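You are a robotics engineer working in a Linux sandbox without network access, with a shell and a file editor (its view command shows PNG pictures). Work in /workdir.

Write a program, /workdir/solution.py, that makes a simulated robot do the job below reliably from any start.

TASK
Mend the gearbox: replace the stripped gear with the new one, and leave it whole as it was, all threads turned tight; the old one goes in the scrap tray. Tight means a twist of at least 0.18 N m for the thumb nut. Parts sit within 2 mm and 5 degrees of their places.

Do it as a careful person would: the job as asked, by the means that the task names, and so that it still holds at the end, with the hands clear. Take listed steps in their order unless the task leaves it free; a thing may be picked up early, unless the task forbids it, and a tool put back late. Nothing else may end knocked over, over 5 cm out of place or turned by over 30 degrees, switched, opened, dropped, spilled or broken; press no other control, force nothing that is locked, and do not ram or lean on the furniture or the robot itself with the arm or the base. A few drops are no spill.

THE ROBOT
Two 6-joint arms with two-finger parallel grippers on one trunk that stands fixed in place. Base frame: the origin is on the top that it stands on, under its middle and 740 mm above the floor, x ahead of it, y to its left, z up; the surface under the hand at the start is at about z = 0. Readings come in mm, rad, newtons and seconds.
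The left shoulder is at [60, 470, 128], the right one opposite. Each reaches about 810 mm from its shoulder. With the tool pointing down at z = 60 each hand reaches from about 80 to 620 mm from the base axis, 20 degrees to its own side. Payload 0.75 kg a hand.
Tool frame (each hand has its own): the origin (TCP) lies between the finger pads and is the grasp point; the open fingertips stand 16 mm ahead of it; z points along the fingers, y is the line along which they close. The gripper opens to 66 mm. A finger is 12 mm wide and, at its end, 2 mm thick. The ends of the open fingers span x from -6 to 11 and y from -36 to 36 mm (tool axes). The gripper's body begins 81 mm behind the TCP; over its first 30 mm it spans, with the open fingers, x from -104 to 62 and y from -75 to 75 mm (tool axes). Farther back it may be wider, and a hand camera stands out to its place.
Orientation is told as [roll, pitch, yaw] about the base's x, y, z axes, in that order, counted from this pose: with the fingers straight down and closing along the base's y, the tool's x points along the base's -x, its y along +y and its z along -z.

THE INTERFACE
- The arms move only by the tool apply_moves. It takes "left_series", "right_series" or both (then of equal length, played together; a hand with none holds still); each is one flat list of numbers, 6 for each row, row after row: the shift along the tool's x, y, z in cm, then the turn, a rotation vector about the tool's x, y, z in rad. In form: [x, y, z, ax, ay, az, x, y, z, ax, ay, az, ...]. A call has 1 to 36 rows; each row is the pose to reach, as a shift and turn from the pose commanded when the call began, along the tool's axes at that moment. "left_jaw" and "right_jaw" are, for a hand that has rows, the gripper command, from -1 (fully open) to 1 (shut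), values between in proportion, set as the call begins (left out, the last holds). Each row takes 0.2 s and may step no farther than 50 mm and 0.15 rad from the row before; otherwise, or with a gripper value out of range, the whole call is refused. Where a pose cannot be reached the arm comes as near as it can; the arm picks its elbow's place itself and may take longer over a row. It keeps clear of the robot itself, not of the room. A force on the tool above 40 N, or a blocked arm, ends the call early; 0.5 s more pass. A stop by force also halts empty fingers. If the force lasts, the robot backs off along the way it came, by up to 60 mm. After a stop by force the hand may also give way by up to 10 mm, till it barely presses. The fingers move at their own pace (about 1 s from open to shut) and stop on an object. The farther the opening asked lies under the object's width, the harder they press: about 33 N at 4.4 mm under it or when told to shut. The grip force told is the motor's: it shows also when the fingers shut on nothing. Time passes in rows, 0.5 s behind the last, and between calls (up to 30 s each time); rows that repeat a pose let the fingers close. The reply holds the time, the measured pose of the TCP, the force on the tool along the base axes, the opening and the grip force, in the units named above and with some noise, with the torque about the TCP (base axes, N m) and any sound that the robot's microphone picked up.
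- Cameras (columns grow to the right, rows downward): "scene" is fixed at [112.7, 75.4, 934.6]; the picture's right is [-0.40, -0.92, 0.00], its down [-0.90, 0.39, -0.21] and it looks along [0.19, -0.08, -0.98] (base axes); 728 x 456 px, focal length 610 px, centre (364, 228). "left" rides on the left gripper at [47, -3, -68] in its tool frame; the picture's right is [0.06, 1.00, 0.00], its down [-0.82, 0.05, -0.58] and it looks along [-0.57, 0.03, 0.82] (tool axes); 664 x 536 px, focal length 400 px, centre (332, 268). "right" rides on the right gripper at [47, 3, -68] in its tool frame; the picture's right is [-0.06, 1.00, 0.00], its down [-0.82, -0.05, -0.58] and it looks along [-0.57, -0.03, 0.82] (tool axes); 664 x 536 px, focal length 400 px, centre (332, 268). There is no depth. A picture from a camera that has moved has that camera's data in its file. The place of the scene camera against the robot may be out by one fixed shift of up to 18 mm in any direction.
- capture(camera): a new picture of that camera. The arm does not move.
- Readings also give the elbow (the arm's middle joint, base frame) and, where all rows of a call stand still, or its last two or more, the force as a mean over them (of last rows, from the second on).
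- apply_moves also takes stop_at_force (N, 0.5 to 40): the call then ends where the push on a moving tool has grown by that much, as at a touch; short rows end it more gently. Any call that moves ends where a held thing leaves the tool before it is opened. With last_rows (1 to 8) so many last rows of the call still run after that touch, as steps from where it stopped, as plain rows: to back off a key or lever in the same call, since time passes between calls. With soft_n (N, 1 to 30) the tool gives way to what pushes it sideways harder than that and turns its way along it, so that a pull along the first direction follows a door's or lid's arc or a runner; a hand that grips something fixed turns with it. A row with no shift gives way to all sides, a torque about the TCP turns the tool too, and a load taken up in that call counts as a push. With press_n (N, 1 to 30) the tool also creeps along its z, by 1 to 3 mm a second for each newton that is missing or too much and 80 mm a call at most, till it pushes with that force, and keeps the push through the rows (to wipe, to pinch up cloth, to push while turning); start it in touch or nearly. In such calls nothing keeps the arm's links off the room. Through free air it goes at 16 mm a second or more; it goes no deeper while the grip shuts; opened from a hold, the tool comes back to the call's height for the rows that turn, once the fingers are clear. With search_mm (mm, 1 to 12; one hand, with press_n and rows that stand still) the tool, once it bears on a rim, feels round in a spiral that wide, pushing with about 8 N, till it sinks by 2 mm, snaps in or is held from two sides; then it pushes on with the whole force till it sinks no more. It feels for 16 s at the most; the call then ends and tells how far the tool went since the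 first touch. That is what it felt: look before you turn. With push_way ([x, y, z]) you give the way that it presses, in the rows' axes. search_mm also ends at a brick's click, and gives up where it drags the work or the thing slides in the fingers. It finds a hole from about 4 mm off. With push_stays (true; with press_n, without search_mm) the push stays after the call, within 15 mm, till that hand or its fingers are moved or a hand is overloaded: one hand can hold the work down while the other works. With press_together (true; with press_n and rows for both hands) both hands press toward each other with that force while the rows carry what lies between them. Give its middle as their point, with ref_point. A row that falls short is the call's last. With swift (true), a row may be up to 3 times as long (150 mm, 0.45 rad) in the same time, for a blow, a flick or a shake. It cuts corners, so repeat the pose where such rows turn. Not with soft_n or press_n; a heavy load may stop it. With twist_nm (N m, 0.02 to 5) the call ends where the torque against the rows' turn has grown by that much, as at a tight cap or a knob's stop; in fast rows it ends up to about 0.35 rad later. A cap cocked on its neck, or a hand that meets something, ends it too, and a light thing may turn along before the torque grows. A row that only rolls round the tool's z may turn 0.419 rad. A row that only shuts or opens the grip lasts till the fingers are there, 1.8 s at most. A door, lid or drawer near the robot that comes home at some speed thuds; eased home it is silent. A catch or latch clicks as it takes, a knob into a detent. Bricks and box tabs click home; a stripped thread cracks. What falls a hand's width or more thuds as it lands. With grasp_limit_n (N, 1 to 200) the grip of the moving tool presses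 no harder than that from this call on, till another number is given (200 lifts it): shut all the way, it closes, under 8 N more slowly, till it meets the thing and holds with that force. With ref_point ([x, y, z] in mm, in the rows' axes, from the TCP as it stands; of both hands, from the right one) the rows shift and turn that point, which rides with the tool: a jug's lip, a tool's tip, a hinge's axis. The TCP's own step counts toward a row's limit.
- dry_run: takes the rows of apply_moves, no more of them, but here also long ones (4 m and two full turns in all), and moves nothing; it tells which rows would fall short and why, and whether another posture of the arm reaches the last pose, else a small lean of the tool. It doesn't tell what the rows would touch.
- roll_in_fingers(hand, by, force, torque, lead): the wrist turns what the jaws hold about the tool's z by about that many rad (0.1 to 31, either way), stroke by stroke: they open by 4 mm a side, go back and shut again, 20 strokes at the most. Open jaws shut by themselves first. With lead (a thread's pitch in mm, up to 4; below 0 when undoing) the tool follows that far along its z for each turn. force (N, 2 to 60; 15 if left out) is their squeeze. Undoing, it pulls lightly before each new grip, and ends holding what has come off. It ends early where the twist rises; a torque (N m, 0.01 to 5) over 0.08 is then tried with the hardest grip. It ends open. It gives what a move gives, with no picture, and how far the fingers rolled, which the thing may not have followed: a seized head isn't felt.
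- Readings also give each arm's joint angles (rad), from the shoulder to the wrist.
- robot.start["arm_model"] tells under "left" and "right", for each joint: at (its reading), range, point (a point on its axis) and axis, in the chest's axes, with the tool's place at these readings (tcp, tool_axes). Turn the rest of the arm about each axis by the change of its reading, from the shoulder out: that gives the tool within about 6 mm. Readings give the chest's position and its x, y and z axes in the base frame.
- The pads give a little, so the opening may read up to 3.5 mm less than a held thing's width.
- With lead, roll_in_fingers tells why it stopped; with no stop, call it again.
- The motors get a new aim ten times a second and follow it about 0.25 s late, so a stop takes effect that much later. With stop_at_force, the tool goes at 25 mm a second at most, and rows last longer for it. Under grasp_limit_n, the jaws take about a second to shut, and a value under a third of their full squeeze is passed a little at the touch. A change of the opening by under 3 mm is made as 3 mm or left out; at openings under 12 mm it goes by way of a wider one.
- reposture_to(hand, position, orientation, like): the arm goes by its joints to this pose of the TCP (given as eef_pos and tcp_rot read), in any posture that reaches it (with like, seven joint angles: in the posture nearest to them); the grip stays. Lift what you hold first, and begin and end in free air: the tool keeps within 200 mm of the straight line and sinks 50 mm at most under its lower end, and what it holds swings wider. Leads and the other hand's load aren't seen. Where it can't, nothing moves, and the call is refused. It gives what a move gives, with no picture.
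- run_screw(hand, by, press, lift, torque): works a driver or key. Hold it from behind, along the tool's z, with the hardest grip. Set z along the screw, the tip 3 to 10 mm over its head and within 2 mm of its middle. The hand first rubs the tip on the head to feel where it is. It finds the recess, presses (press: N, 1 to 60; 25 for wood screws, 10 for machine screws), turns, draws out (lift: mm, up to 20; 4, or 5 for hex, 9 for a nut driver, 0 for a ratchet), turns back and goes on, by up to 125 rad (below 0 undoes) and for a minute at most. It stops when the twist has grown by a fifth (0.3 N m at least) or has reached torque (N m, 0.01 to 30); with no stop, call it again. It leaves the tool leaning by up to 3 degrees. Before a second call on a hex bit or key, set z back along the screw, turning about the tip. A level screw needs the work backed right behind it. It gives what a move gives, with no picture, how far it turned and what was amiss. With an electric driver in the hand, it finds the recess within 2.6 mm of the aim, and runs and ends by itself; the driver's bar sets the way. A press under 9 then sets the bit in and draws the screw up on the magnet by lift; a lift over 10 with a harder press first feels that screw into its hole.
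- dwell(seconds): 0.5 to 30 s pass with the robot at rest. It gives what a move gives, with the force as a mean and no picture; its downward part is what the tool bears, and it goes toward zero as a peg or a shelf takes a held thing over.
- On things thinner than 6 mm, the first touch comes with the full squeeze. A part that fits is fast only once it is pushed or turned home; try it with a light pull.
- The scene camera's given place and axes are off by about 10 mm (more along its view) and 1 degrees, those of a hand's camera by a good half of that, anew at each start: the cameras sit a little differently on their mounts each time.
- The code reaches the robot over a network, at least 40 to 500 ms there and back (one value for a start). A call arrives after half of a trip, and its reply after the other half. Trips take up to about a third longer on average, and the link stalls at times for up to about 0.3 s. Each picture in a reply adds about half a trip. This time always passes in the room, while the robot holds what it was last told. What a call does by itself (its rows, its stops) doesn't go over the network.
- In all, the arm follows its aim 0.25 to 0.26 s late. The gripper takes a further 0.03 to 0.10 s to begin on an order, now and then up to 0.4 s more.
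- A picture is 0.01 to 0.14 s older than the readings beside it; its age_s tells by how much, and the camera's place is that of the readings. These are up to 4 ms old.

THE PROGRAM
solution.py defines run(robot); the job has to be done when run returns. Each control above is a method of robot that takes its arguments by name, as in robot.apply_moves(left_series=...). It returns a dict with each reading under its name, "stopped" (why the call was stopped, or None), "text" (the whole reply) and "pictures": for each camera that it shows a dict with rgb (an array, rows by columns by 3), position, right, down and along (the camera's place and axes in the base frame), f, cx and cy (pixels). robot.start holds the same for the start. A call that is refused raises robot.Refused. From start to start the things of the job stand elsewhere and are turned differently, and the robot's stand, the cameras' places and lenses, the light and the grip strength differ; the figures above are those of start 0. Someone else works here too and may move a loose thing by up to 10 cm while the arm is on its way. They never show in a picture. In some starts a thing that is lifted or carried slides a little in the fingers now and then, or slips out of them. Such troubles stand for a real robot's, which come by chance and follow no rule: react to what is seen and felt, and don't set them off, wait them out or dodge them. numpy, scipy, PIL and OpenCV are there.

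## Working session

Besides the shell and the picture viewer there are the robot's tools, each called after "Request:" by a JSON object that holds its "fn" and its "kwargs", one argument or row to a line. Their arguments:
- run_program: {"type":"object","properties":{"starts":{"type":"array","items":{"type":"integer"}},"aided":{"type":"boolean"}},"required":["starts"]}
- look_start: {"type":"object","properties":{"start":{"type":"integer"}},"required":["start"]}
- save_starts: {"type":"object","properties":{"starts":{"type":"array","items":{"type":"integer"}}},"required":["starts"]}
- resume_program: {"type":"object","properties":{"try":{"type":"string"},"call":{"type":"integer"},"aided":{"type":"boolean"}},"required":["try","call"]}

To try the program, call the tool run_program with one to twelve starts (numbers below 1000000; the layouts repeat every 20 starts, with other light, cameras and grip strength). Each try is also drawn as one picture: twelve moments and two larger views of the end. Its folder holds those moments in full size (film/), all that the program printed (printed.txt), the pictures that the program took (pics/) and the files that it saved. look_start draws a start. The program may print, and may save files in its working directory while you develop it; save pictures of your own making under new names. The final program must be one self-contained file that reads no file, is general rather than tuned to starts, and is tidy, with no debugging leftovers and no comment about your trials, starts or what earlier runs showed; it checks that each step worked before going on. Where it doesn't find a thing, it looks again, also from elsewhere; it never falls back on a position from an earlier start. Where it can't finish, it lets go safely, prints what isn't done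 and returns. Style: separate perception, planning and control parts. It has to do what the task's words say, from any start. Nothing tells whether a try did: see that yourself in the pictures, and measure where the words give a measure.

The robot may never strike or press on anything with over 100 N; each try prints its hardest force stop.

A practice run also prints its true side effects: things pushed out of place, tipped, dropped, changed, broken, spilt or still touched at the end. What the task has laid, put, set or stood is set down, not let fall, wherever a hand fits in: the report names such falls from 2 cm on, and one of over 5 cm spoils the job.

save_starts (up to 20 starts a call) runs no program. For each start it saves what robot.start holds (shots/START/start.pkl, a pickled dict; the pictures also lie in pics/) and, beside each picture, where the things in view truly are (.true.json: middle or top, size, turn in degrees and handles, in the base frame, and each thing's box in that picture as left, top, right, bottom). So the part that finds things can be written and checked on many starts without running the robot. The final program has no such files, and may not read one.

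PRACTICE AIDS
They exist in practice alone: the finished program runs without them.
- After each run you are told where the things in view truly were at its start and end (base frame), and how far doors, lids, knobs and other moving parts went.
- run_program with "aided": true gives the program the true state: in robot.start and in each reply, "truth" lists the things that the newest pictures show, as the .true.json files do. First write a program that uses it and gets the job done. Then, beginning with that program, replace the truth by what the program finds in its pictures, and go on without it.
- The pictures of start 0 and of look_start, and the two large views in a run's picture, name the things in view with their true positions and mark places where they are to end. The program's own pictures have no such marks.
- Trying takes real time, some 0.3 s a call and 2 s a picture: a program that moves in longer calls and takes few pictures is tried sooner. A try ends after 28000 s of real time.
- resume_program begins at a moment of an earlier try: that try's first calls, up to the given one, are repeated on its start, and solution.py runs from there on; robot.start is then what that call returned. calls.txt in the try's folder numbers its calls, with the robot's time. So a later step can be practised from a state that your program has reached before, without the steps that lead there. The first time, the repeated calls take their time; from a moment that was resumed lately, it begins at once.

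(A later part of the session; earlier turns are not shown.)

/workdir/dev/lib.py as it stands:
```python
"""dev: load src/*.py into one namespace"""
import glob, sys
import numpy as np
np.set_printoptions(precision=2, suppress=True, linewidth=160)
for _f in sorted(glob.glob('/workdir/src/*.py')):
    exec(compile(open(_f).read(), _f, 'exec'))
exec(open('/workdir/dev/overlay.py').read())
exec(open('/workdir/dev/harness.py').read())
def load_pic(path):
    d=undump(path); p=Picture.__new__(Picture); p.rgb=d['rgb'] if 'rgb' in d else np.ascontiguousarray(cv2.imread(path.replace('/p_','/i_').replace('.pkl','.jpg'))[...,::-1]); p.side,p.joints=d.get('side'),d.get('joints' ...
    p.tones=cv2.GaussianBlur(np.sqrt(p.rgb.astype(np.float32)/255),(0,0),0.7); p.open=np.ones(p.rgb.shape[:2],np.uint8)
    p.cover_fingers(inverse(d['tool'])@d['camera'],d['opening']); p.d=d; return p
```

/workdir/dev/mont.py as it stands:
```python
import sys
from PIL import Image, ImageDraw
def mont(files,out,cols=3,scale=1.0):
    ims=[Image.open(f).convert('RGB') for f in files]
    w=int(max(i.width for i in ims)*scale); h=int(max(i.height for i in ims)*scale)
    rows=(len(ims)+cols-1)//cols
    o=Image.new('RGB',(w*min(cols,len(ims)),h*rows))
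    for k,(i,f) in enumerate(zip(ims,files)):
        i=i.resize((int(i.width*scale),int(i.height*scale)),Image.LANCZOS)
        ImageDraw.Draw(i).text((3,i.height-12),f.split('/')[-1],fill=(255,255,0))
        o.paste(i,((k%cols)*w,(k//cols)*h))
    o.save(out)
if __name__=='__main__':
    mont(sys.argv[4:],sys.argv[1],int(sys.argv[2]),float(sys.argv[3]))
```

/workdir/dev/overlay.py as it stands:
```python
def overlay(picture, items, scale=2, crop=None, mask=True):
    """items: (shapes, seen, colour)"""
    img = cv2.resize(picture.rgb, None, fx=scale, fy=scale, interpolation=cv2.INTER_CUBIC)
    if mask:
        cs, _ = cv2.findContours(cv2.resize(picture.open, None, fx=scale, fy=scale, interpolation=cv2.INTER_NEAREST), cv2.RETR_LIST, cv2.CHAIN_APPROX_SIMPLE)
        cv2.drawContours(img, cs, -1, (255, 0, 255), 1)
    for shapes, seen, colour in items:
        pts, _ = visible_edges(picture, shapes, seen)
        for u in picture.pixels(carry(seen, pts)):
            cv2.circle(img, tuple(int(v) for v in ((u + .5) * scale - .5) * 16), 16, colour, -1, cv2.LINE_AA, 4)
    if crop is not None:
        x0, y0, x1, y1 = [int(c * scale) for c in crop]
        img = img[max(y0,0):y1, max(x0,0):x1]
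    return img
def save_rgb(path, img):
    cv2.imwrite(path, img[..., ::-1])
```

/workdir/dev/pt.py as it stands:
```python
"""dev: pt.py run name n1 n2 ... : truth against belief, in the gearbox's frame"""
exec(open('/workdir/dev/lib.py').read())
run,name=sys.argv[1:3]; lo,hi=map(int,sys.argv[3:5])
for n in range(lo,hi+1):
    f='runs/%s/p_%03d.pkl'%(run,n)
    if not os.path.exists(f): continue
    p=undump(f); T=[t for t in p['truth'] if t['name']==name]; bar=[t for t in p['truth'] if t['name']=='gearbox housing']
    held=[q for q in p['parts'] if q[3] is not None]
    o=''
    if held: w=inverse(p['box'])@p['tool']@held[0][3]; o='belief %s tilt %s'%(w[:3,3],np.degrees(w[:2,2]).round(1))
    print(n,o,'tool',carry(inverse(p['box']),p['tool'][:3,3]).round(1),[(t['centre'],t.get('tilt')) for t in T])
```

Request:
{"fn": "run_program", "kwargs": {
  "starts": [199,179,259,279,226,229,222,228,230,235,238,221],
  "aided": true
}}

```text
start 199: the program ran to its end; ended at 1301 s after 805 calls; force stops 0; side effects: none; picture: runs/039_start199/film.png
truly, at the start (base frame, mm): gearbox housing middle [379.0, 74.0, 58.0], turned -91.0 degrees; new gear middle [304.0, 260.0, 27.0], turned -88.0 degrees; blue gear middle [363.0, 84.0, 65.0], turned -91.0 degrees; red gear middle [362.0, 45.0, 73.0], turned -91.0 degrees; bridge bar middle [363.0, 84.0, 89.0], turned -91.0 degrees; thumb nut middle [366.0, 178.0, 100.0], turned -91.0 degrees; thumb nut middle [361.0, -10.0, 100.0], turned -91.0 degrees; stripped gear middle [364.0, 123.0, 57.0], turned -91.0 degrees; scrap top [380.0, -196.0, 14.0], turned -88.0 degrees; scrap tray middle [380.0, -196.0, 23.0], turned -88.0 degrees; repair board middle [371.0, 72.0, 9.0], turned -88.0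 degrees; gearbox leaflet middle [646.0, 90.0, 133.0], turned -89.0 degrees; duster middle [424.0, -421.0, 16.0], its own corners [[346.0, -471.0, 1.0], [319.0, -395.0, 10.0], [513.0, -411.0, 1.0], [427.0, -510.0, 4.0]], 30% lying open
truly, at the end (base frame, mm): gearbox housing middle [380.0, 74.0, 58.0], turned -91.0 degrees; new gear middle [364.0, 123.0, 57.0], turned -135.0 degrees; blue gear middle [363.0, 84.0, 65.0], turned -94.0 degrees; red gear middle [363.0, 45.0, 73.0], turned -94.0 degrees; bridge bar middle [364.0, 84.0, 89.0], turned -91.0 degrees; thumb nut middle [366.0, 178.0, 100.0], turned 173.0 degrees; thumb nut middle [361.0, -10.0, 100.0], turned -139.0 degrees; stripped gear middle [381.0, -195.0, 24.0], turned -107.0 degrees; scrap top [381.0, -196.0, 14.0], turned -88.0 degrees; duster middle [424.0, -421.0, 16.0], its own corners [[346.0, -471.0, 1.0], [319.0, -395.0, 10.0], [513.0, -411.0, 1.0], [427.0, -510.0, 4.0]], 30% lying open; scrap tray middle [381.0, -196.0, 23.0], turned -88.0 degrees; laundry tub middle [390.0, 622.0, 45.0], turned 180.0 degrees; repair board middle [371.0, 72.0, 9.0], turned -88.0 degrees
real 1548 s

start 179: the program ran to its end; ended at 1431 s after 784 calls; force stops 0; side effects: none; picture: runs/039_start179/film.png
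truly, at the start (base frame, mm): gearbox housing middle [379.0, 74.0, 58.0], turned -91.0 degrees; new gear middle [304.0, 260.0, 27.0], turned -88.0 degrees; blue gear middle [363.0, 84.0, 65.0], turned -91.0 degrees; red gear middle [362.0, 45.0, 73.0], turned -91.0 degrees; bridge bar middle [363.0, 84.0, 89.0], turned -91.0 degrees; thumb nut middle [366.0, 178.0, 100.0], turned -91.0 degrees; thumb nut middle [361.0, -10.0, 100.0], turned -91.0 degrees; stripped gear middle [364.0, 123.0, 57.0], turned -91.0 degrees; scrap top [380.0, -196.0, 14.0], turned -88.0 degrees; scrap tray middle [380.0, -196.0, 23.0], turned -88.0 degrees; repair board middle [371.0, 72.0, 9.0], turned -88.0 degrees; gearbox leaflet middle [646.0, 90.0, 133.0], turned -89.0 degrees; duster middle [424.0, -421.0, 16.0], its own corners [[346.0, -471.0, 1.0], [319.0, -395.0, 10.0], [513.0, -411.0, 1.0], [427.0, -510.0, 4.0]], 30% lying open; orange club t-shirt middle [400.0, 613.0, 39.0], its own corners (two of the hem, then the upper outer ends) [[405.0, 694.0, 6.0], [423.0, 618.0, 5.0], [302.0, 597.0, 5.0], [473.0, 674.0, 7.0]], the middle of its top edge [348.0, 521.0, 6.0], 17% lying open
truly, at the end (base frame, mm): gearbox housing middle [379.0, 74.0, 58.0], turned -91.0 degrees; new gear middle [364.0, 123.0, 57.0], turned -137.0 degrees; blue gear middle [363.0, 84.0, 65.0], turned -85.0 degrees; red gear middle [362.0, 45.0, 73.0], turned -95.0 degrees; bridge bar middle [363.0, 85.0, 89.0], turned -92.0 degrees; thumb nut middle [365.0, 178.0, 100.0], turned 169.0 degrees; thumb nut middle [361.0, -10.0, 100.0], turned -144.0 degrees; stripped gear middle [382.0, -197.0, 24.0], turned -112.0 degrees; scrap top [381.0, -196.0, 14.0], turned -88.0 degrees; duster middle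 [424.0, -421.0, 16.0], its own corners [[346.0, -471.0, 1.0], [319.0, -395.0, 10.0], [513.0, -411.0, 1.0], [427.0, -510.0, 4.0]], 30% lying open; scrap tray middle [381.0, -196.0, 23.0], turned -88.0 degrees; orange club t-shirt middle [400.0, 613.0, 39.0], its own corners (two of the hem, then the upper outer ends) [[405.0, 694.0, 6.0], [423.0, 618.0, 5.0], [302.0, 597.0, 5.0], [473.0, 674.0, 7.0]], the middle of its top edge [348.0, 521.0, 6.0], 17% lying open; laundry tub middle [390.0, 622.0, 45.0], turned 180.0 degrees; repair board middle [371.0, 72.0, 9.0], turned -88.0 degrees
real 1640 s

start 259: the program ran to its end; ended at 1392 s after 812 calls; force stops 0; side effects: none; picture: runs/039_start259/film.png
truly, at the start (base frame, mm): gearbox housing middle [379.0, 74.0, 58.0], turned -91.0 degrees; new gear middle [304.0, 260.0, 27.0], turned -88.0 degrees; blue gear middle [363.0, 84.0, 65.0], turned -91.0 degrees; red gear middle [362.0, 45.0, 73.0], turned -91.0 degrees; bridge bar middle [363.0, 84.0, 89.0], turned -91.0 degrees; thumb nut middle [366.0, 178.0, 100.0], turned -91.0 degrees; thumb nut middle [361.0, -10.0, 100.0], turned -91.0 degrees; stripped gear middle [364.0, 123.0, 57.0], turned -91.0 degrees; scrap top [380.0, -196.0, 14.0], turned -88.0 degrees; scrap tray middle [380.0, -196.0, 23.0], turned -88.0 degrees; repair board middle [371.0, 72.0, 9.0], turned -88.0 degrees; gearbox leaflet middle [646.0, 90.0, 133.0], turned -89.0 degrees; duster middle [424.0, -421.0, 16.0], its own corners [[346.0, -471.0, 1.0], [319.0, -395.0, 10.0], [513.0, -411.0, 1.0], [427.0, -510.0, 4.0]], 30% lying open
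truly, at the end (base frame, mm): gearbox housing middle [379.0, 73.0, 58.0], turned -92.0 degrees; new gear middle [364.0, 123.0, 57.0], turned -134.0 degrees; blue gear middle [363.0, 84.0, 65.0], turned -72.0 degrees; red gear middle [362.0, 45.0, 73.0], turned -95.0 degrees; bridge bar middle [363.0, 84.0, 89.0], turned -91.0 degrees; thumb nut middle [366.0, 178.0, 100.0], turned 168.0 degrees; thumb nut middle [360.0, -10.0, 100.0], turned -133.0 degrees; stripped gear middle [383.0, -197.0, 24.0], turned -92.0 degrees; scrap top [380.0, -196.0, 14.0], turned -88.0 degrees; duster middle [424.0, -421.0, 16.0], its own corners [[346.0, -471.0, 1.0], [319.0, -395.0, 10.0], [513.0, -411.0, 1.0], [427.0, -510.0, 4.0]], 30% lying open; scrap tray middle [380.0, -196.0, 23.0], turned -88.0 degrees; orange club t-shirt middle [400.0, 613.0, 39.0], its own corners (two of the hem, then the upper outer ends) [[405.0, 694.0, 6.0], [423.0, 618.0, 5.0], [302.0, 597.0, 5.0], [473.0, 674.0, 7.0]], the middle of its top edge [348.0, 521.0, 6.0], 17% lying open; laundry tub middle [390.0, 622.0, 45.0], turned 180.0 degrees; repair board middle [371.0, 72.0, 9.0], turned -88.0 degrees
real 1607 s

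start 279: the program ran to its end; ended at 1308 s after 786 calls; force stops 0; side effects: none; picture: runs/039_start279/film.png
truly, at the start (base frame, mm): gearbox housing middle [379.0, 74.0, 58.0], turned -91.0 degrees; new gear middle [304.0, 260.0, 27.0], turned -88.0 degrees; blue gear middle [363.0, 84.0, 65.0], turned -91.0 degrees; red gear middle [362.0, 45.0, 73.0], turned -91.0 degrees; bridge bar middle [363.0, 84.0, 89.0], turned -91.0 degrees; thumb nut middle [366.0, 178.0, 100.0], turned -91.0 degrees; thumb nut middle [361.0, -10.0, 100.0], turned -91.0 degrees; stripped gear middle [364.0, 123.0, 57.0], turned -91.0 degrees; scrap top [380.0, -196.0, 14.0], turned -88.0 degrees; scrap tray middle [380.0, -196.0, 23.0], turned -88.0 degrees; repair board middle [371.0, 72.0, 9.0], turned -88.0 degrees; duster middle [424.0, -421.0, 16.0], its own corners [[346.0, -471.0, 1.0], [319.0, -395.0, 10.0], [513.0, -411.0, 1.0], [427.0, -510.0, 4.0]], 30% lying open; gearbox leaflet middle [646.0, 90.0, 133.0], turned -89.0 degrees
truly, at the end (base frame, mm): gearbox housing middle [379.0, 74.0, 58.0], turned -91.0 degrees; new gear middle [364.0, 123.0, 57.0], turned -179.0 degrees; blue gear middle [363.0, 84.0, 65.0], turned -94.0 degrees; red gear middle [362.0, 45.0, 73.0], turned -94.0 degrees; bridge bar middle [363.0, 84.0, 89.0], turned -91.0 degrees; thumb nut middle [365.0, 178.0, 100.0], turned -157.0 degrees; thumb nut middle [361.0, -10.0, 100.0], turned -133.0 degrees; stripped gear middle [382.0, -194.0, 24.0], turned -100.0 degrees; scrap top [381.0, -196.0, 14.0], turned -88.0 degrees; duster middle [424.0, -421.0, 16.0], its own corners [[346.0, -471.0, 1.0], [319.0, -395.0, 10.0], [513.0, -411.0, 1.0], [427.0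, -510.0, 4.0]], 30% lying open; scrap tray middle [381.0, -196.0, 23.0], turned -88.0 degrees; orange club t-shirt middle [400.0, 613.0, 39.0], its own corners (two of the hem, then the upper outer ends) [[405.0, 694.0, 6.0], [423.0, 618.0, 5.0], [302.0, 597.0, 5.0], [473.0, 674.0, 7.0]], the middle of its top edge [348.0, 521.0, 6.0], 17% lying open; laundry tub middle [390.0, 622.0, 45.0], turned 180.0 degrees; repair board middle [371.0, 72.0, 9.0], turned -88.0 degrees
Setback: the stripped gear is not where it was.
real 1582 s

start 226: the program ran to its end; ended at 1307 s after 764 calls; force stops 0; side effects: none; picture: runs/039_start226/film.png
truly, at the start (base frame, mm): gearbox housing middle [349.0, 84.0, 58.0], turned -86.0 degrees; new gear middle [285.0, 346.0, 20.0], turned 165.0 degrees; blue gear middle [331.0, 94.0, 65.0], turned -86.0 degrees; red gear middle [334.0, 55.0, 73.0], turned -86.0 degrees; bridge bar middle [332.0, 93.0, 89.0], turned -86.0 degrees; thumb nut middle [326.0, 187.0, 100.0], turned -86.0 degrees; thumb nut middle [337.0, 0.0, 100.0], turned -86.0 degrees; stripped gear middle [329.0, 132.0, 57.0], turned -86.0 degrees; scrap top [312.0, -187.0, 14.0], turned -91.0 degrees; scrap tray middle [312.0, -187.0, 23.0], turned -91.0 degrees; repair board middle [319.0, 81.0, 9.0], turned -91.0 degrees; gearbox leaflet middle [594.0, 133.0, 133.0], turned -94.0 degrees; duster middle [375.0, -421.0, 16.0], its own corners [[297.0, -471.0, 1.0], [269.0, -394.0, 10.0], [463.0, -411.0, 1.0], [377.0, -510.0, 4.0]], 30% lying open
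truly, at the end (base frame, mm): gearbox housing middle [348.0, 84.0, 58.0], turned -86.0 degrees; new gear middle [329.0, 132.0, 57.0], turned 95.0 degrees; blue gear middle [331.0, 93.0, 65.0], turned -89.0 degrees; red gear middle [333.0, 54.0, 73.0], turned -90.0 degrees; bridge bar middle [331.0, 94.0, 89.0], turned -87.0 degrees; thumb nut middle [325.0, 187.0, 100.0], turned 121.0 degrees; thumb nut middle [337.0, -1.0, 100.0], turned -174.0 degrees; stripped gear middle [313.0, -187.0, 24.0], turned -92.0 degrees; scrap top [312.0, -187.0, 14.0], turned -91.0 degrees; duster middle [375.0, -421.0, 16.0], its own corners [[297.0, -471.0, 1.0], [269.0, -394.0, 10.0], [463.0, -411.0, 1.0], [377.0, -510.0, 4.0]], 30% lying open; scrap tray middle [312.0, -187.0, 23.0], turned -91.0 degrees; orange club t-shirt middle [350.0, 613.0, 39.0], its own corners (two of the hem, then the upper outer ends) [[354.0, 694.0, 6.0], [373.0, 618.0, 5.0], [251.0, 597.0, 5.0], [423.0, 674.0, 7.0]], the middle of its top edge [297.0, 521.0, 6.0], 17% lying open; laundry tub middle [340.0, 622.0, 45.0], turned -180.0 degrees; repair board middle [318.0, 80.0, 9.0], turned -91.0 degrees
Setback: the new gear has been moved.
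real 1550 s

start 229: the program ran to its end; ended at 1305 s after 721 calls; force stops 0; side effects: none; picture: runs/039_start229/film.png
truly, at the start (base frame, mm): gearbox housing middle [324.0, -116.0, 58.0], turned -115.0 degrees; new gear middle [286.0, 163.0, 20.0], turned 17.0 degrees; blue gear middle [313.0, -100.0, 65.0], turned -115.0 degrees; red gear middle [297.0, -136.0, 73.0], turned -115.0 degrees; bridge bar middle [313.0, -100.0, 89.0], turned -115.0 degrees; thumb nut middle [352.0, -15.0, 100.0], turned -115.0 degrees; thumb nut middle [274.0, -186.0, 100.0], turned -115.0 degrees; stripped gear middle [329.0, -65.0, 57.0], turned -115.0 degrees; scrap top [329.0, -344.0, 14.0], turned -89.0 degrees; repair board middle [325.0, -76.0, 9.0], turned -89.0 degrees; scrap tray middle [329.0, -344.0, 23.0], turned -89.0 degrees; gearbox leaflet middle [599.0, -29.0, 133.0], turned -94.0 degrees; duster middle [375.0, -571.0, 16.0], its own corners [[297.0, -621.0, 1.0], [269.0, -544.0, 10.0], [463.0, -561.0, 1.0], [377.0, -660.0, 4.0]], 30% lying open
truly, at the end (base frame, mm): gearbox housing middle [324.0, -116.0, 58.0], turned -115.0 degrees; new gear middle [329.0, -65.0, 57.0], turned -10.0 degrees; blue gear middle [313.0, -100.0, 65.0], turned -118.0 degrees; red gear middle [297.0, -136.0, 73.0], turned -95.0 degrees; bridge bar middle [313.0, -100.0, 89.0], turned -115.0 degrees; thumb nut middle [352.0, -15.0, 100.0], turned -144.0 degrees; thumb nut middle [274.0, -185.0, 100.0], turned -138.0 degrees; stripped gear middle [330.0, -343.0, 24.0], turned -158.0 degrees; scrap top [329.0, -344.0, 14.0], turned -89.0 degrees; orange club t-shirt middle [350.0, 463.0, 39.0], its own corners (two of the hem, then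 the upper outer ends) [[354.0, 544.0, 6.0], [373.0, 468.0, 5.0], [251.0, 447.0, 5.0], [423.0, 524.0, 7.0]], the middle of its top edge [297.0, 371.0, 6.0], 17% lying open; scrap tray middle [329.0, -344.0, 23.0], turned -89.0 degrees; laundry tub middle [340.0, 472.0, 45.0], turned -180.0 degrees; duster middle [375.0, -571.0, 16.0], its own corners [[297.0, -621.0, 1.0], [269.0, -544.0, 10.0], [463.0, -561.0, 1.0], [377.0, -660.0, 4.0]], 30% lying open; repair board middle [325.0, -76.0, 9.0], turned -89.0 degrees
Setback: the new gear has been moved.
real 1557 s

start 222: the program ran to its end; ended at 1407 s after 866 calls; force stops 0; side effects: none; picture: runs/039_start222/film.png
truly, at the start (base frame, mm): gearbox housing middle [324.0, 82.0, 58.0], turned -96.0 degrees; new gear middle [309.0, 336.0, 20.0], turned 76.0 degrees; blue gear middle [309.0, 94.0, 65.0], turned -96.0 degrees; red gear middle [305.0, 55.0, 73.0], turned -96.0 degrees; bridge bar middle [309.0, 94.0, 89.0], turned -96.0 degrees; thumb nut middle [319.0, 187.0, 100.0], turned -96.0 degrees; thumb nut middle [299.0, 0.0, 100.0], turned -96.0 degrees; stripped gear middle [313.0, 132.0, 57.0], turned -96.0 degrees; scrap top [325.0, -168.0, 14.0], turned -90.0 degrees; scrap tray middle [325.0, -168.0, 23.0], turned -90.0 degrees; repair board middle [325.0, 100.0, 9.0], turned -90.0 degrees; gearbox leaflet middle [589.0, 150.0, 133.0], turned -89.0 degrees; duster middle [375.0, -421.0, 16.0], its own corners [[297.0, -471.0, 1.0], [269.0, -394.0, 10.0], [463.0, -411.0, 1.0], [377.0, -510.0, 4.0]], 30% lying open; orange club t-shirt middle [350.0, 613.0, 39.0], its own corners (two of the hem, then the upper outer ends) [[354.0, 694.0, 6.0], [373.0, 618.0,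 5.0], [251.0, 597.0, 5.0], [423.0, 674.0, 7.0]], the middle of its top edge [297.0, 521.0, 6.0], 17% lying open; laundry tub middle [340.0, 622.0, 45.0], turned -180.0 degrees
truly, at the end (base frame, mm): gearbox housing middle [325.0, 82.0, 58.0], turned -96.0 degrees; new gear middle [314.0, 132.0, 57.0], turned 5.0 degrees; blue gear middle [309.0, 93.0, 65.0], turned -73.0 degrees; red gear middle [305.0, 55.0, 73.0], turned -78.0 degrees; bridge bar middle [310.0, 93.0, 89.0], turned -96.0 degrees; thumb nut middle [319.0, 187.0, 100.0], turned 171.0 degrees; thumb nut middle [299.0, 0.0, 100.0], turned -126.0 degrees; stripped gear middle [328.0, -167.0, 24.0], turned -115.0 degrees; scrap top [325.0, -168.0, 14.0], turned -90.0 degrees; duster middle [375.0, -421.0, 16.0], its own corners [[297.0, -471.0, 1.0], [269.0, -394.0, 10.0], [463.0, -411.0, 1.0], [377.0, -510.0, 4.0]], 30% lying open; scrap tray middle [325.0, -168.0, 23.0], turned -90.0 degrees; orange club t-shirt middle [350.0, 613.0, 39.0], its own corners (two of the hem, then the upper outer ends) [[354.0, 694.0, 6.0], [373.0, 618.0, 5.0], [251.0, 597.0, 5.0], [423.0, 674.0, 7.0]], the middle of its top edge [297.0, 521.0, 6.0], 17% lying open; laundry tub middle [340.0, 622.0, 45.0], turned -180.0 degrees; repair board middle [325.0, 100.0, 9.0], turned -90.0 degrees; gearbox leaflet middle [589.0, 150.0, 133.0], turned -89.0 degrees
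Setback: the part slipped out of the fingers.
Setback: the blue gear has been moved.
real 1742 s

start 228: the program ran to its end; ended at 1440 s after 767 calls; force stops 0; side effects: none; picture: runs/039_start228/film.png
truly, at the start (base frame, mm): gearbox housing middle [403.0, 30.0, 58.0], turned -83.0 degrees; new gear middle [326.0, 272.0, 24.0], turned -166.0 degrees; blue gear middle [385.0, 38.0, 65.0], turned -83.0 degrees; red gear middle [390.0, 0.0, 73.0], turned -83.0 degrees; bridge bar middle [385.0, 38.0, 89.0], turned -83.0 degrees; thumb nut middle [374.0, 132.0, 100.0], turned -83.0 degrees; thumb nut middle [397.0, -55.0, 100.0], turned -83.0 degrees; stripped gear middle [381.0, 77.0, 57.0], turned -83.0 degrees; scrap top [374.0, -221.0, 14.0], turned -91.0 degrees; scrap tray middle [374.0, -221.0, 23.0], turned -91.0 degrees; repair board middle [379.0, 47.0, 9.0], turned -91.0 degrees; gearbox leaflet middle [640.0, 49.0, 133.0], turned -89.0 degrees; duster middle [425.0, -471.0, 16.0], its own corners [[347.0, -521.0, 1.0], [319.0, -444.0, 10.0], [513.0, -461.0, 1.0], [427.0, -560.0, 4.0]], 30% lying open
truly, at the end (base frame, mm): gearbox housing middle [403.0, 30.0, 58.0], turned -83.0 degrees; new gear middle [381.0, 76.0, 57.0], turned 133.0 degrees; blue gear middle [385.0, 38.0, 65.0], turned -76.0 degrees; red gear middle [390.0, -1.0, 73.0], turned -86.0 degrees; bridge bar middle [385.0, 38.0, 89.0], turned -83.0 degrees; thumb nut middle [374.0, 131.0, 100.0], turned 123.0 degrees; thumb nut middle [397.0, -56.0, 100.0], turned -90.0 degrees; stripped gear middle [373.0, -220.0, 24.0], turned -115.0 degrees; scrap top [375.0, -221.0, 14.0], turned -91.0 degrees; duster middle [425.0, -471.0, 16.0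], its own corners [[347.0, -521.0, 1.0], [319.0, -444.0, 10.0], [513.0, -461.0, 1.0], [427.0, -560.0, 4.0]], 30% lying open; scrap tray middle [375.0, -221.0, 23.0], turned -91.0 degrees; orange club t-shirt middle [400.0, 563.0, 39.0], its own corners (two of the hem, then the upper outer ends) [[404.0, 644.0, 6.0], [423.0, 568.0, 5.0], [301.0, 547.0, 5.0], [473.0, 624.0, 7.0]], the middle of its top edge [347.0, 471.0, 6.0], 17% lying open; laundry tub middle [390.0, 572.0, 45.0], turned -180.0 degrees; repair board middle [379.0, 47.0, 9.0], turned -91.0 degrees
real 1643 s

start 230: the program ran to its end; ended at 1638 s after 783 calls; force stops 0; side effects: none; picture: runs/039_start230/film.png
truly, at the start (base frame, mm): gearbox housing middle [377.0, 51.0, 58.0], turned -101.0 degrees; new gear middle [326.0, 323.0, 20.0], turned 136.0 degrees; blue gear middle [362.0, 64.0, 65.0], turned -101.0 degrees; red gear middle [355.0, 25.0, 73.0], turned -101.0 degrees; bridge bar middle [362.0, 64.0, 89.0], turned -101.0 degrees; thumb nut middle [380.0, 156.0, 100.0], turned -101.0 degrees; thumb nut middle [345.0, -29.0, 100.0], turned -101.0 degrees; stripped gear middle [370.0, 102.0, 57.0], turned -101.0 degrees; scrap top [385.0, -190.0, 14.0], turned -88.0 degrees; scrap tray middle [385.0, -190.0, 23.0], turned -88.0 degrees; repair board middle [373.0, 78.0, 9.0], turned -88.0 degrees; gearbox leaflet middle [648.0, 77.0, 133.0], turned -91.0 degrees; duster middle [425.0, -471.0, 16.0], its own corners [[347.0, -521.0, 1.0], [319.0, -444.0, 10.0], [513.0, -461.0, 1.0], [427.0, -560.0, 4.0]], 30% lying open; orange club t-shirt middle [400.0, 563.0, 39.0], its own corners (two of the hem, then the upper outer ends) [[404.0, 644.0,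 6.0], [423.0, 568.0, 5.0], [301.0, 547.0, 5.0], [473.0, 624.0, 7.0]], the middle of its top edge [347.0, 471.0, 6.0], 17% lying open
truly, at the end (base frame, mm): gearbox housing middle [377.0, 51.0, 58.0], turned -101.0 degrees; new gear middle [370.0, 102.0, 57.0], turned 59.0 degrees; blue gear middle [363.0, 63.0, 65.0], turned -103.0 degrees; red gear middle [356.0, 25.0, 73.0], turned -94.0 degrees; bridge bar middle [363.0, 63.0, 89.0], turned -101.0 degrees; thumb nut middle [380.0, 156.0, 100.0], turned 129.0 degrees; thumb nut middle [345.0, -29.0, 100.0], turned 172.0 degrees; stripped gear middle [384.0, -189.0, 24.0], turned -93.0 degrees; scrap top [385.0, -190.0, 14.0], turned -87.0 degrees; duster middle [425.0, -471.0, 16.0], its own corners [[347.0, -521.0, 1.0], [319.0, -444.0, 10.0], [513.0, -461.0, 1.0], [427.0, -560.0, 4.0]], 30% lying open; orange club t-shirt middle [400.0, 563.0, 39.0], its own corners (two of the hem, then the upper outer ends) [[404.0, 644.0, 6.0], [423.0, 568.0, 5.0], [301.0, 547.0, 5.0], [473.0, 624.0, 7.0]], the middle of its top edge [347.0, 471.0, 6.0], 17% lying open; scrap tray middle [385.0, -190.0, 23.0], turned -87.0 degrees; laundry tub middle [390.0, 572.0, 45.0], turned -180.0 degrees; repair board middle [373.0, 78.0, 9.0], turned -88.0 degrees
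Setback: the right nut has been moved.
real 1866 s

start 235: the program ran to its end; ended at 1285 s after 801 calls; force stops 0; side effects: none; picture: runs/039_start235/film.png
truly, at the start (base frame, mm): gearbox housing middle [395.0, -9.0, 58.0], turned -117.0 degrees; new gear middle [336.0, 261.0, 20.0], turned 65.0 degrees; blue gear middle [385.0, 8.0, 65.0], turned -117.0 degrees; red gear middle [367.0, -27.0, 73.0], turned -117.0 degrees; bridge bar middle [385.0, 8.0, 89.0], turned -117.0 degrees; thumb nut middle [427.0, 92.0, 100.0], turned -117.0 degrees; thumb nut middle [342.0, -76.0, 100.0], turned -117.0 degrees; stripped gear middle [402.0, 42.0, 57.0], turned -117.0 degrees; scrap top [369.0, -223.0, 14.0], turned -89.0 degrees; scrap tray middle [369.0, -223.0, 23.0], turned -89.0 degrees; repair board middle [365.0, 45.0, 9.0], turned -89.0 degrees; gearbox leaflet middle [655.0, 61.0, 133.0], turned -87.0 degrees; duster middle [424.0, -471.0, 16.0], its own corners [[346.0, -521.0, 1.0], [319.0, -445.0, 10.0], [513.0, -461.0, 1.0], [427.0, -560.0, 4.0]], 30% lying open
truly, at the end (base frame, mm): gearbox housing middle [395.0, -8.0, 57.0], turned -117.0 degrees; new gear middle [402.0, 43.0, 57.0], turned -28.0 degrees; blue gear middle [384.0, 8.0, 65.0], turned -119.0 degrees; red gear middle [367.0, -27.0, 73.0], turned -120.0 degrees; bridge bar middle [384.0, 9.0, 89.0], turned -117.0 degrees; thumb nut middle [426.0, 92.0, 100.0], turned 125.0 degrees; thumb nut middle [342.0, -76.0, 100.0], turned 82.0 degrees; stripped gear middle [369.0, -222.0, 24.0], turned -92.0 degrees; scrap top [369.0, -223.0, 14.0], turned -89.0 degrees; scrap tray middle [369.0, -223.0, 23.0], turned -89.0 degrees; duster middle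 [424.0, -471.0, 16.0], its own corners [[346.0, -521.0, 1.0], [319.0, -445.0, 10.0], [513.0, -461.0, 1.0], [427.0, -560.0, 4.0]], 30% lying open; orange club t-shirt middle [400.0, 563.0, 39.0], its own corners (two of the hem, then the upper outer ends) [[405.0, 644.0, 6.0], [423.0, 568.0, 5.0], [302.0, 547.0, 5.0], [473.0, 624.0, 7.0]], the middle of its top edge [348.0, 471.0, 6.0], 17% lying open; laundry tub middle [390.0, 572.0, 45.0], turned 180.0 degrees; repair board middle [365.0, 45.0, 9.0], turned -89.0 degrees
real 1550 s

start 238: the program ran to its end; ended at 1536 s after 807 calls; force stops 0; side effects: none; picture: runs/039_start238/film.png
truly, at the start (base frame, mm): gearbox housing middle [320.0, -91.0, 58.0], turned -99.0 degrees; new gear middle [255.0, 206.0, 23.0], turned -28.0 degrees; blue gear middle [305.0, -78.0, 65.0], turned -99.0 degrees; red gear middle [299.0, -117.0, 73.0], turned -99.0 degrees; bridge bar middle [305.0, -78.0, 89.0], turned -99.0 degrees; thumb nut middle [320.0, 15.0, 100.0], turned -99.0 degrees; thumb nut middle [291.0, -171.0, 100.0], turned -99.0 degrees; stripped gear middle [312.0, -40.0, 57.0], turned -99.0 degrees; scrap top [332.0, -291.0, 14.0], turned -89.0 degrees; repair board middle [328.0, -23.0, 9.0], turned -89.0 degrees; scrap tray middle [332.0, -291.0, 23.0], turned -89.0 degrees; gearbox leaflet middle [601.0, -87.0, 133.0], turned -92.0 degrees; duster middle [374.0, -571.0, 16.0], its own corners [[296.0, -621.0, 1.0], [269.0, -545.0, 10.0], [463.0, -561.0, 1.0], [377.0, -660.0, 4.0]], 30% lying open
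truly, at the end (base frame, mm): gearbox housing middle [320.0, -91.0, 58.0], turned -99.0 degrees; new gear middle [311.0, -40.0, 57.0], turned -84.0 degrees; blue gear middle [305.0, -78.0, 65.0], turned -34.0 degrees; red gear middle [299.0, -117.0, 73.0], turned -107.0 degrees; bridge bar middle [305.0, -79.0, 89.0], turned -99.0 degrees; thumb nut middle [320.0, 15.0, 100.0], turned 152.0 degrees; thumb nut middle [291.0, -171.0, 100.0], turned -119.0 degrees; stripped gear middle [333.0, -291.0, 24.0], turned -141.0 degrees; scrap top [332.0, -291.0, 14.0], turned -89.0 degrees; orange club t-shirt middle [350.0, 463.0, 39.0], its own corners (two of the hem, then the upper outer ends) [[355.0, 544.0, 6.0], [373.0, 468.0, 5.0], [252.0, 447.0, 5.0], [423.0, 524.0, 7.0]], the middle of its top edge [298.0, 371.0, 6.0], 17% lying open; scrap tray middle [332.0, -291.0, 23.0], turned -89.0 degrees; laundry tub middle [340.0, 472.0, 45.0], turned 180.0 degrees; duster middle [374.0, -571.0, 16.0], its own corners [[296.0, -621.0, 1.0], [269.0, -545.0, 10.0], [463.0, -561.0, 1.0], [377.0, -660.0, 4.0]], 30% lying open
Setback: the part slipped out of the fingers.
Setback: the scrap tray is not where it was.
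Setback: the part slipped out of the fingers.
real 1787 s

start 221: the program ran to its end; ended at 1499 s after 728 calls; force stops 0; side effects: none; picture: runs/039_start221/film.png
truly, at the start (base frame, mm): gearbox housing middle [319.0, 55.0, 58.0], turned -81.0 degrees; new gear middle [339.0, 263.0, 20.0], turned -61.0 degrees; blue gear middle [301.0, 62.0, 65.0], turned -81.0 degrees; red gear middle [307.0, 24.0, 73.0], turned -81.0 degrees; bridge bar middle [301.0, 62.0, 89.0], turned -81.0 degrees; thumb nut middle [285.0, 155.0, 100.0], turned -81.0 degrees; thumb nut middle [316.0, -30.0, 100.0], turned -81.0 degrees; stripped gear middle [294.0, 101.0, 57.0], turned -81.0 degrees; scrap top [368.0, -200.0, 14.0], turned -88.0 degrees; repair board middle [360.0, 68.0, 9.0], turned -88.0 degrees; scrap tray middle [368.0, -200.0, 23.0], turned -88.0 degrees; gearbox leaflet middle [647.0, 22.0, 133.0], turned -83.0 degrees
truly, at the end (base frame, mm): gearbox housing middle [318.0, 55.0, 58.0], turned -81.0 degrees; new gear middle [294.0, 101.0, 57.0], turned -97.0 degrees; blue gear middle [301.0, 63.0, 65.0], turned -84.0 degrees; red gear middle [307.0, 24.0, 73.0], turned -84.0 degrees; bridge bar middle [301.0, 63.0, 89.0], turned -81.0 degrees; thumb nut middle [285.0, 155.0, 100.0], turned -165.0 degrees; thumb nut middle [316.0, -30.0, 100.0], turned -92.0 degrees; stripped gear middle [369.0, -201.0, 24.0], turned -118.0 degrees; scrap top [368.0, -200.0, 14.0], turned -88.0 degrees; duster middle [424.0, -471.0, 16.0], its own corners [[346.0, -521.0, 1.0], [319.0, -445.0, 10.0], [513.0, -461.0, 1.0], [427.0, -560.0, 4.0]], 30% lying open; orange club t-shirt middle [400.0, 563.0, 39.0], its own corners (two of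 the hem, then the upper outer ends) [[405.0, 644.0, 6.0], [423.0, 568.0, 5.0], [302.0, 547.0, 5.0], [473.0, 624.0, 7.0]], the middle of its top edge [348.0, 471.0, 6.0], 17% lying open; scrap tray middle [368.0, -200.0, 23.0], turned -88.0 degrees; laundry tub middle [390.0, 572.0, 45.0], turned 180.0 degrees; repair board middle [360.0, 68.0, 9.0], turned -88.0 degrees
real 1694 s
```

```bash
cd /workdir; cp -r src dev/old/src_039; grep -a "!!\|RISE" runs/039_start*/trace.txt | cut -c1-140; grep -a "tighten " runs/039_start*/trace.txt | sed 's/.*tighten//' | awk '{print $NF}' | sort | uniq -c | tr '\n' ' '; cat runs/039_start*/trace.txt | grep -a " settle " | awk '{print $4,$5,$NF}' > /tmp/s.txt; python3 - <<'E'
import numpy as np
a=np.loadtxt('/tmp/s.txt'); a=a[a[:,0]>0]
for lo,hi in ((0,450),(450,530),(530,565),(565,582),(582,610)):
    b=a[(a[:,2]>=lo)&(a[:,2]<hi)]
    if len(b): print(lo,hi,len(b),'tries %.1f max %d'%(b[:,0].mean(),b[:,0].max()),'miss>1.5 %.3f'%(b[:,1]>1.5).mean(),'max %.2f'%(b[:,1]).max())
E
ls runs/039_start238/ | head -8; ls runs/039_start238/film
```

```text
runs/039_start221/trace.txt:#237 t528 RISE short 6.3 from 103
runs/039_start221/trace.txt:#321 t703 RISE short 6.0 from 23
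runs/039_start222/trace.txt:#254 t465 !! lay_aside the part slipped out of the fingers
runs/039_start222/trace.txt:#422 t764 !! pick_up the blue gear has been moved
runs/039_start226/trace.txt:#356 t650 !! pick_up the new gear has been moved
runs/039_start229/trace.txt:#322 t617 !! pick_up the new gear has been moved
runs/039_start230/trace.txt:#641 t1349 !! pick_up the right nut has been moved
runs/039_start235/trace.txt:#246 t432 RISE short 6.2 from 105
runs/039_start238/trace.txt:#250 t494 !! lay_aside the part slipped out of the fingers
runs/039_start238/trace.txt:#343 t688 !! lay_in_tray the scrap tray is not where it was
runs/039_start238/trace.txt:#492 t951 !! pick_up the part slipped out of the fingers
runs/039_start279/trace.txt:#309 t550 !! pick_up the stripped gear is not where it was
      4 0.27       5 0.28       7 0.29       5 0.30       2 0.31       1 0.35 0 450 125 tries 2.7 max 7 miss>1.5 0.000 max 1.42
450 530 187 tries 3.2 max 9 miss>1.5 0.000 max 1.16
530 565 164 tries 3.5 max 11 miss>1.5 0.006 max 1.65
565 582 43 tries 3.6 max 9 miss>1.5 0.000 max 1.50
582 610 70 tries 4.3 max 10 miss>1.5 0.014 max 1.82
calls.txt
ck_1.pkl
ck_136.pkl
ck_236.pkl
ck_287.pkl
ck_306.pkl
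ck_31.pkl
ck_326.pkl
00_0s.png
01_53s.png
02_125s.png
03_183s.png
04_255s.png
05_358s.png
06_550s.png
07_754s.png
08_929s.png
09_1094s.png
10_1345s.png
11_1536s.png
```

View /workdir/runs/039_start238/film.png

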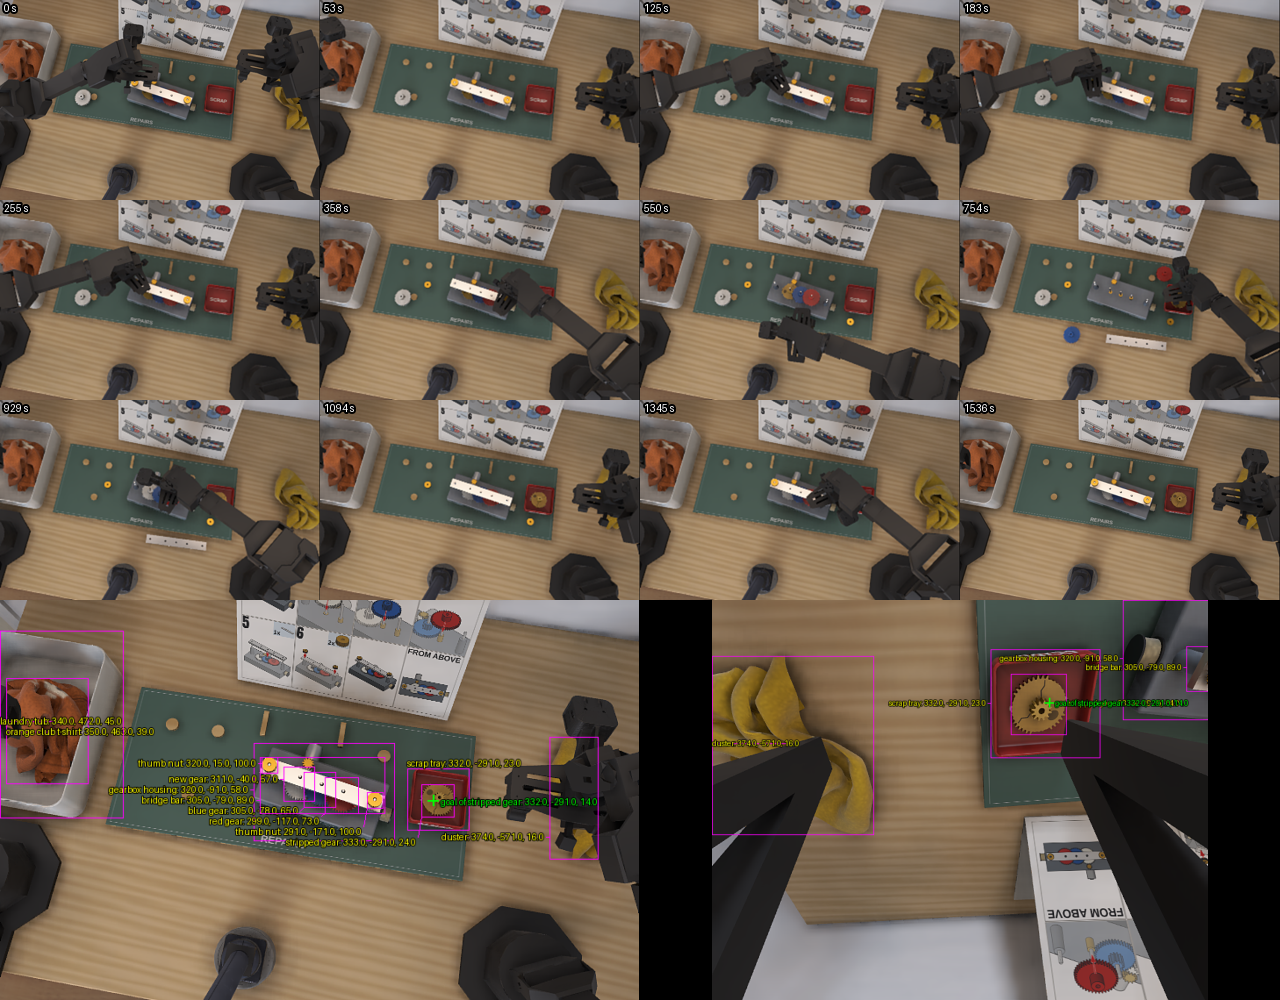

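```bash
cd /workdir; grep -a -B8 -A14 "scrap tray is not" runs/039_start238/trace.txt | cut -c1-190; grep -a -B5 -A12 "gear is not where" runs/039_start279/trace.txt | cut -c1-190; python3 dev/pt.py 039_start279 "stripped gear" 300 325 | cut -c1-170; python3 dev/mont.py /tmp/m.png 2 0.9 runs/039_start238/i_341.jpg runs/039_start238/i_343.jpg runs/039_start238/i_339.jpg runs/039_start238/i_340.jpg 2>&1 | tail -1; ls runs/039_start238/i_3[34]*
```

```text
#334 t671   settle 1 0.65 stretch 519
#335 t672   settle 0 0.82 stretch 519
#338 t679   fit_part  stripped gear [309.6 -39.1 122.9]  = [309.6 -38.8 123. ] [0.76 n170 c0 d(-0.3 0.0 0.1|0.1 -0.0)]
#338 t679 > lay_in_tray stripped gear
#340 t683   fit_part  scrap tray [ 327.4 -278.1   10. ]  = [ 330.8 -278.     8.2] [0.82 n78 c1 d(0.1 -3.4 -1.8|0.8 -0.1)]
#340 t683   find_lying  scrap tray 140 = True
#343 t688   fit_part  stripped gear [ 330.1 -278.5   58.3]  = [ 330.  -278.5   58.4] [0.80 n170 c0 d(0.1 -0.0 0.1|-0.0 0.1)]
#343 t688   fit_part  scrap tray [ 330.8 -278.     8.2]  = None [0.73 n63 c10 d(-6.4 -2.0 -5.7|-1.4 0.3)]
#343 t688 !! lay_in_tray the scrap tray is not where it was
#343 t688 > recover
#345 t695 > lay_aside stripped gear
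#345 t695   choose_spot right stripped gear [-1.3  0.  23.3] [ 329.1 -278.3  123.1] None = [133.  -6.   0.] [133.1  -7.1  23.3]
#348 t701   fit_part  stripped gear [132.3  -5.5  25.6]  = [132.3  -5.5  25.6] [0.73 n171 c0 d(-0.0 0.0 -0.0|-0.0 0.2)]
#349 t705 > let_go stripped gear
#353 t709   fit_part  stripped gear [132.5  -4.3  -0.2]  = [132.2  -5.4  -0.4] [0.75 n233 c0 d(1.0 -0.3 -0.2|-0.1 -0.2)]
#353 t709 > find scrap tray
#356 t716   fit_part  scrap tray [ 327.8 -290.    10. ]  = [ 331.7 -290.     6.6] [0.90 n144 c12 d(-0.7 -3.8 -3.4|2.5 -2.6)]
#356 t716   find_lying  scrap tray 201.85 = True
#356 t716   choose_grasp stripped gear  = right [ 0.  0. 24.] None
#356 t716 > pick_up stripped gear right [ 0.  0. 24.]
#359 t725   fit_part  stripped gear [132.2  -5.4  -0.4]  = [131.9  -5.2   0.3] [0.79 n263 c0 d(-0.2 -0.3 0.7|-0.0 0.1)]
#361 t728   fit_part  stripped gear [131.9  -5.2   0.3]  = [132.2  -5.2  -0.2] [0.71 n224 c0 d(-0.0 0.3 -0.5|-0.1 -0.0)]
#363 t732   settle 1 0.62 stretch 480
#302 t534   choose_grasp stripped gear  = right [ 0.  0. 24.] None
#302 t534 > pick_up stripped gear right [ 0.  0. 24.]
#307 t548   fit_part  stripped gear [168.4   0.3   1.7]  = [168.8   4.5   2. ] [0.76 n264 c1 d(-3.8 2.0 0.3|-0.1 -0.0)]
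#309 t550   fit_part  stripped gear [168.8   4.5   2. ]  = None [0.01 n216 c0 d(-0.3 0.2 0.0|-0.0 -0.0)]
#309 t550   find_lying  stripped gear 140 = False
#309 t550 !! pick_up the stripped gear is not where it was
#309 t550 > recover
#311 t556 > find stripped gear
#319 t578 > examine stripped gear [109.8  71.2   3.6]
#325 t596   fit_part  stripped gear [109.8  69.4   2.5]  = [110.6  70.7   2.9] [0.78 n264 c1 d(-1.0 1.1 0.4|0.2 -0.3)]
#325 t596   fit_part  stripped gear [109.8  69.4   2.5]  = [109.9  69.9   3. ] [0.80 n264 c0 d(-0.4 0.3 0.5|0.1 0.0)]
#325 t596   fit_part  stripped gear [109.8  69.4   2.5]  = [109.6  69.3   3.1] [0.80 n264 c0 d(0.1 -0.2 0.6|-0.1 -0.3)]
#325 t596   see_astray  stripped gear [108.9  68.5   2.6] = True
#325 t596   choose_grasp stripped gear  = right [ 2.4  0.  24.8] None
#325 t596 > pick_up stripped gear right [ 2.4  0.  24.8]
#329 t618   fit_part  stripped gear [109.8  69.4   2.5]  = [110.2  75.4   2.9] [0.78 n264 c2 d(-5.8 1.8 0.4|0.1 0.1)]
#331 t621   fit_part  stripped gear [110.2  75.4   2.9]  = [109.8  76.    2.4] [0.70 n233 c0 d(-0.7 -0.2 -0.5|-0.2 0.1)]
#336 t628   settle 4 0.80 stretch 527
302  tool [  93.  -202.7   69.7] [([159.0, 1.0, 10.0], 0)]
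307  tool [  93.  -202.1  120.9] [([159.0, 1.0, 10.0], 0)]
309  tool [  86.2 -204.9   51.3] [([100.0, 72.0, 10.0], 0)]
314  tool [  22.7 -219.4  234. ] [([100.0, 72.0, 10.0], 0)]
316  tool [  89.1 -271.   234. ] [([100.0, 72.0, 10.0], 0)]
319  tool [  54.2 -143.3  232.1] [([100.0, 72.0, 10.0], 0)]
321  tool [  22.9 -231.5  157.9] [([100.0, 72.0, 10.0], 0)]
323  tool [ -10.3 -266.8  158.7] [([100.0, 72.0, 10.0], 0)]
325  tool [  34.6 -293.7  156.1] [([100.0, 72.0, 10.0], 0)]
FileNotFoundError: [Errno 2] No such file or directory: 'runs/039_start238/i_341.jpg'
runs/039_start238/i_330.jpg
runs/039_start238/i_332.jpg
runs/039_start238/i_338.jpg
runs/039_start238/i_340.jpg
runs/039_start238/i_343.jpg
runs/039_start238/i_348.jpg
```

```bash
cd /workdir; python3 - <<'E'
exec(open('/workdir/dev/lib.py').read())
import glob,re
ims=[]
for n in (340,343,356):
    im=cv2.imread('runs/039_start238/i_%03d.jpg'%n); ims.append(im)
cv2.imwrite('/tmp/m.png',cv2.resize(np.hstack(ims),None,fx=0.8,fy=0.8,interpolation=cv2.INTER_AREA))
for run in sorted(glob.glob('runs/03[6789]_start*')):
    L=[l for l in open(run+'/trace.txt',errors='ignore') if 'fit_part  scrap tray' in l]
    o=[]
    for l in L:
        m=re.search(r'= (None|\[(.*?)\]) .*?\[(\S+) n(\d+) c(\d+)',l) or re.search(r'= (None|\[(.*?)\]).*\[(\S+) n(\d+) c(\d+)',l)
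        o.append(('None' if m[1]=='None' else ','.join('%.0f'%float(x) for x in m[2].split()))+' %s/%s'%(m[3],m[4]))
    print(run[5:],' | '.join(o))
E
```

```text
036_start160 318,-173,9 0.91/120 | 320,-171,8 0.91/91 | 319,-170,8 0.91/75
036_start161 371,-199,9 0.91/144 | 377,-200,3 0.87/144 | 373,-197,7 0.94/76
036_start164 384,-257,9 0.91/132 | 386,-256,8 0.90/106 | 386,-256,8 0.88/76
036_start166 313,-185,6 0.98/144 | 315,-190,6 0.97/77 | 314,-188,8 0.91/66
036_start168 367,-223,9 0.90/144 | None 0.74/101 | None 0.32/89 | 369,-221,8 0.93/66
036_start169 331,-341,9 0.94/139 | 332,-337,9 0.96/79 | 333,-341,10 0.94/47
036_start173 334,-174,8 0.91/128 | 339,-174,5 0.96/74 | 336,-174,4 0.86/67
036_start174 374,-233,9 0.90/128 | 377,-232,6 0.79/97 | 375,-232,7 0.92/59
036_start175 376,-221,9 0.90/133 | None 0.72/99 | 376,-219,7 0.93/48
036_start177 376,-200,9 0.92/134 | 377,-196,9 0.79/95 | 379,-198,8 0.82/73
036_start178 330,-290,8 0.86/128 | 332,-289,7 0.84/109 | 334,-289,8 0.83/63
036_start179 391,-194,9 0.91/144
037_start180 320,-172,9 0.88/127 | 320,-171,9 0.99/76 | 320,-171,7 0.92/76
037_start182 327,-170,8 0.92/144
037_start183 375,-217,8 0.92/144 | None 0.58/102 | 372,-216,6 0.95/64
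037_start185 309,-203,7 0.91/144 | 310,-203,8 0.96/117 | 309,-201,8 0.93/71
037_start187 304,-216,5 0.96/144 | None 0.52/100 | None 0.67/98 | None 0.60/91 | 305,-218,6 0.92/69
037_start190 387,-189,9 0.91/144 | 390,-186,7 0.78/88 | 389,-188,8 0.90/59
037_start191 320,-222,8 0.97/144 | None 0.36/88 | 320,-223,7 0.87/66
037_start192 385,-173,8 0.91/130 | 390,-172,4 0.82/96 | 385,-170,6 0.89/62
037_start195 375,-221,9 0.89/129 | None 0.67/115 | None 0.69/82 | 375,-220,8 0.91/69
037_start196 382,-216,9 0.90/139 | 383,-213,9 0.90/107 | 384,-213,8 0.94/80
037_start197 376,-200,8 0.93/140 | 380,-199,4 0.81/114 | 378,-198,6 0.94/70
037_start199 392,-195,9 0.91/144 | None 0.44/98 | None 0.55/92 | None 0.52/107 | 391,-194,8 0.94/59
038_start201 369,-199,8 0.91/144 | 375,-200,3 0.92/143 | 372,-197,7 0.89/70
038_start202 326,-170,8 0.92/144 | 330,-170,6 0.86/89 | 326,-168,6 0.93/71
038_start204 383,-255,10 0.91/129 | 385,-254,9 0.93/100 | 387,-257,10 0.94/67
038_start206 313,-185,6 0.98/144 | 313,-188,9 0.96/71 | 314,-187,7 0.93/70
038_start208 367,-222,10 0.90/144 | None 0.71/101 | 369,-221,8 0.94/64
038_start209 331,-342,8 0.92/134 | 332,-341,8 0.77/121 | 332,-342,7 0.89/69
038_start213 334,-173,8 0.88/126 | None 0.67/107 | 333,-172,6 0.88/64
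038_start218 331,-291,9 0.85/126 | 332,-288,8 0.89/89 | 333,-290,10 0.95/43
038_start219 392,-194,9 0.91/144 | None 0.75/92 | 392,-193,7 0.92/55
038_start239 392,-195,9 0.90/144 | 395,-194,5 0.80/105 | 391,-194,7 0.96/61
039_start179 391,-194,9 0.91/144 | None 0.75/136 | None 0.48/102 | None 0.64/94 | 392,-194,7 0.94/66
039_start199 391,-194,10 0.91/144 | None 0.43/110 | None 0.57/89 | None 0.73/86 | 392,-193,7 0.95/66
039_start221 371,-199,9 0.88/144 | 375,-197,6 0.84/105 | 374,-197,8 0.92/66
039_start222 325,-171,9 0.91/144 | None 0.63/107 | None 0.37/92 | 326,-168,6 0.93/71
039_start226 312,-186,7 0.96/144 | 316,-190,5 0.87/98 | 314,-188,6 0.79/76
039_start228 367,-222,9 0.90/144 | None 0.74/127 | None 0.67/119 | None 0.53/128 | 369,-220,8 0.93/65
039_start229 332,-341,9 0.91/133 | 332,-340,10 0.87/99 | 334,-340,10 0.90/72
039_start230 386,-189,9 0.92/144 | None 0.67/106 | None 0.43/106 | 386,-187,9 0.94/67
039_start235 377,-221,8 0.90/128 | 379,-219,8 0.81/78 | 378,-217,6 0.91/66
039_start238 330,-290,8 0.89/127 | 331,-278,8 0.82/78 | None 0.73/63 | 332,-290,7 0.90/144 | 332,-291,9 0.83/38
039_start259 390,-195,9 0.90/144 | 396,-196,3 0.82/108 | 392,-194,7 0.92/69
039_start279 391,-195,9 0.90/144 | None 0.87/131 | None 0.50/136 | None 0.41/94 | 392,-193,8 0.94/66
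```

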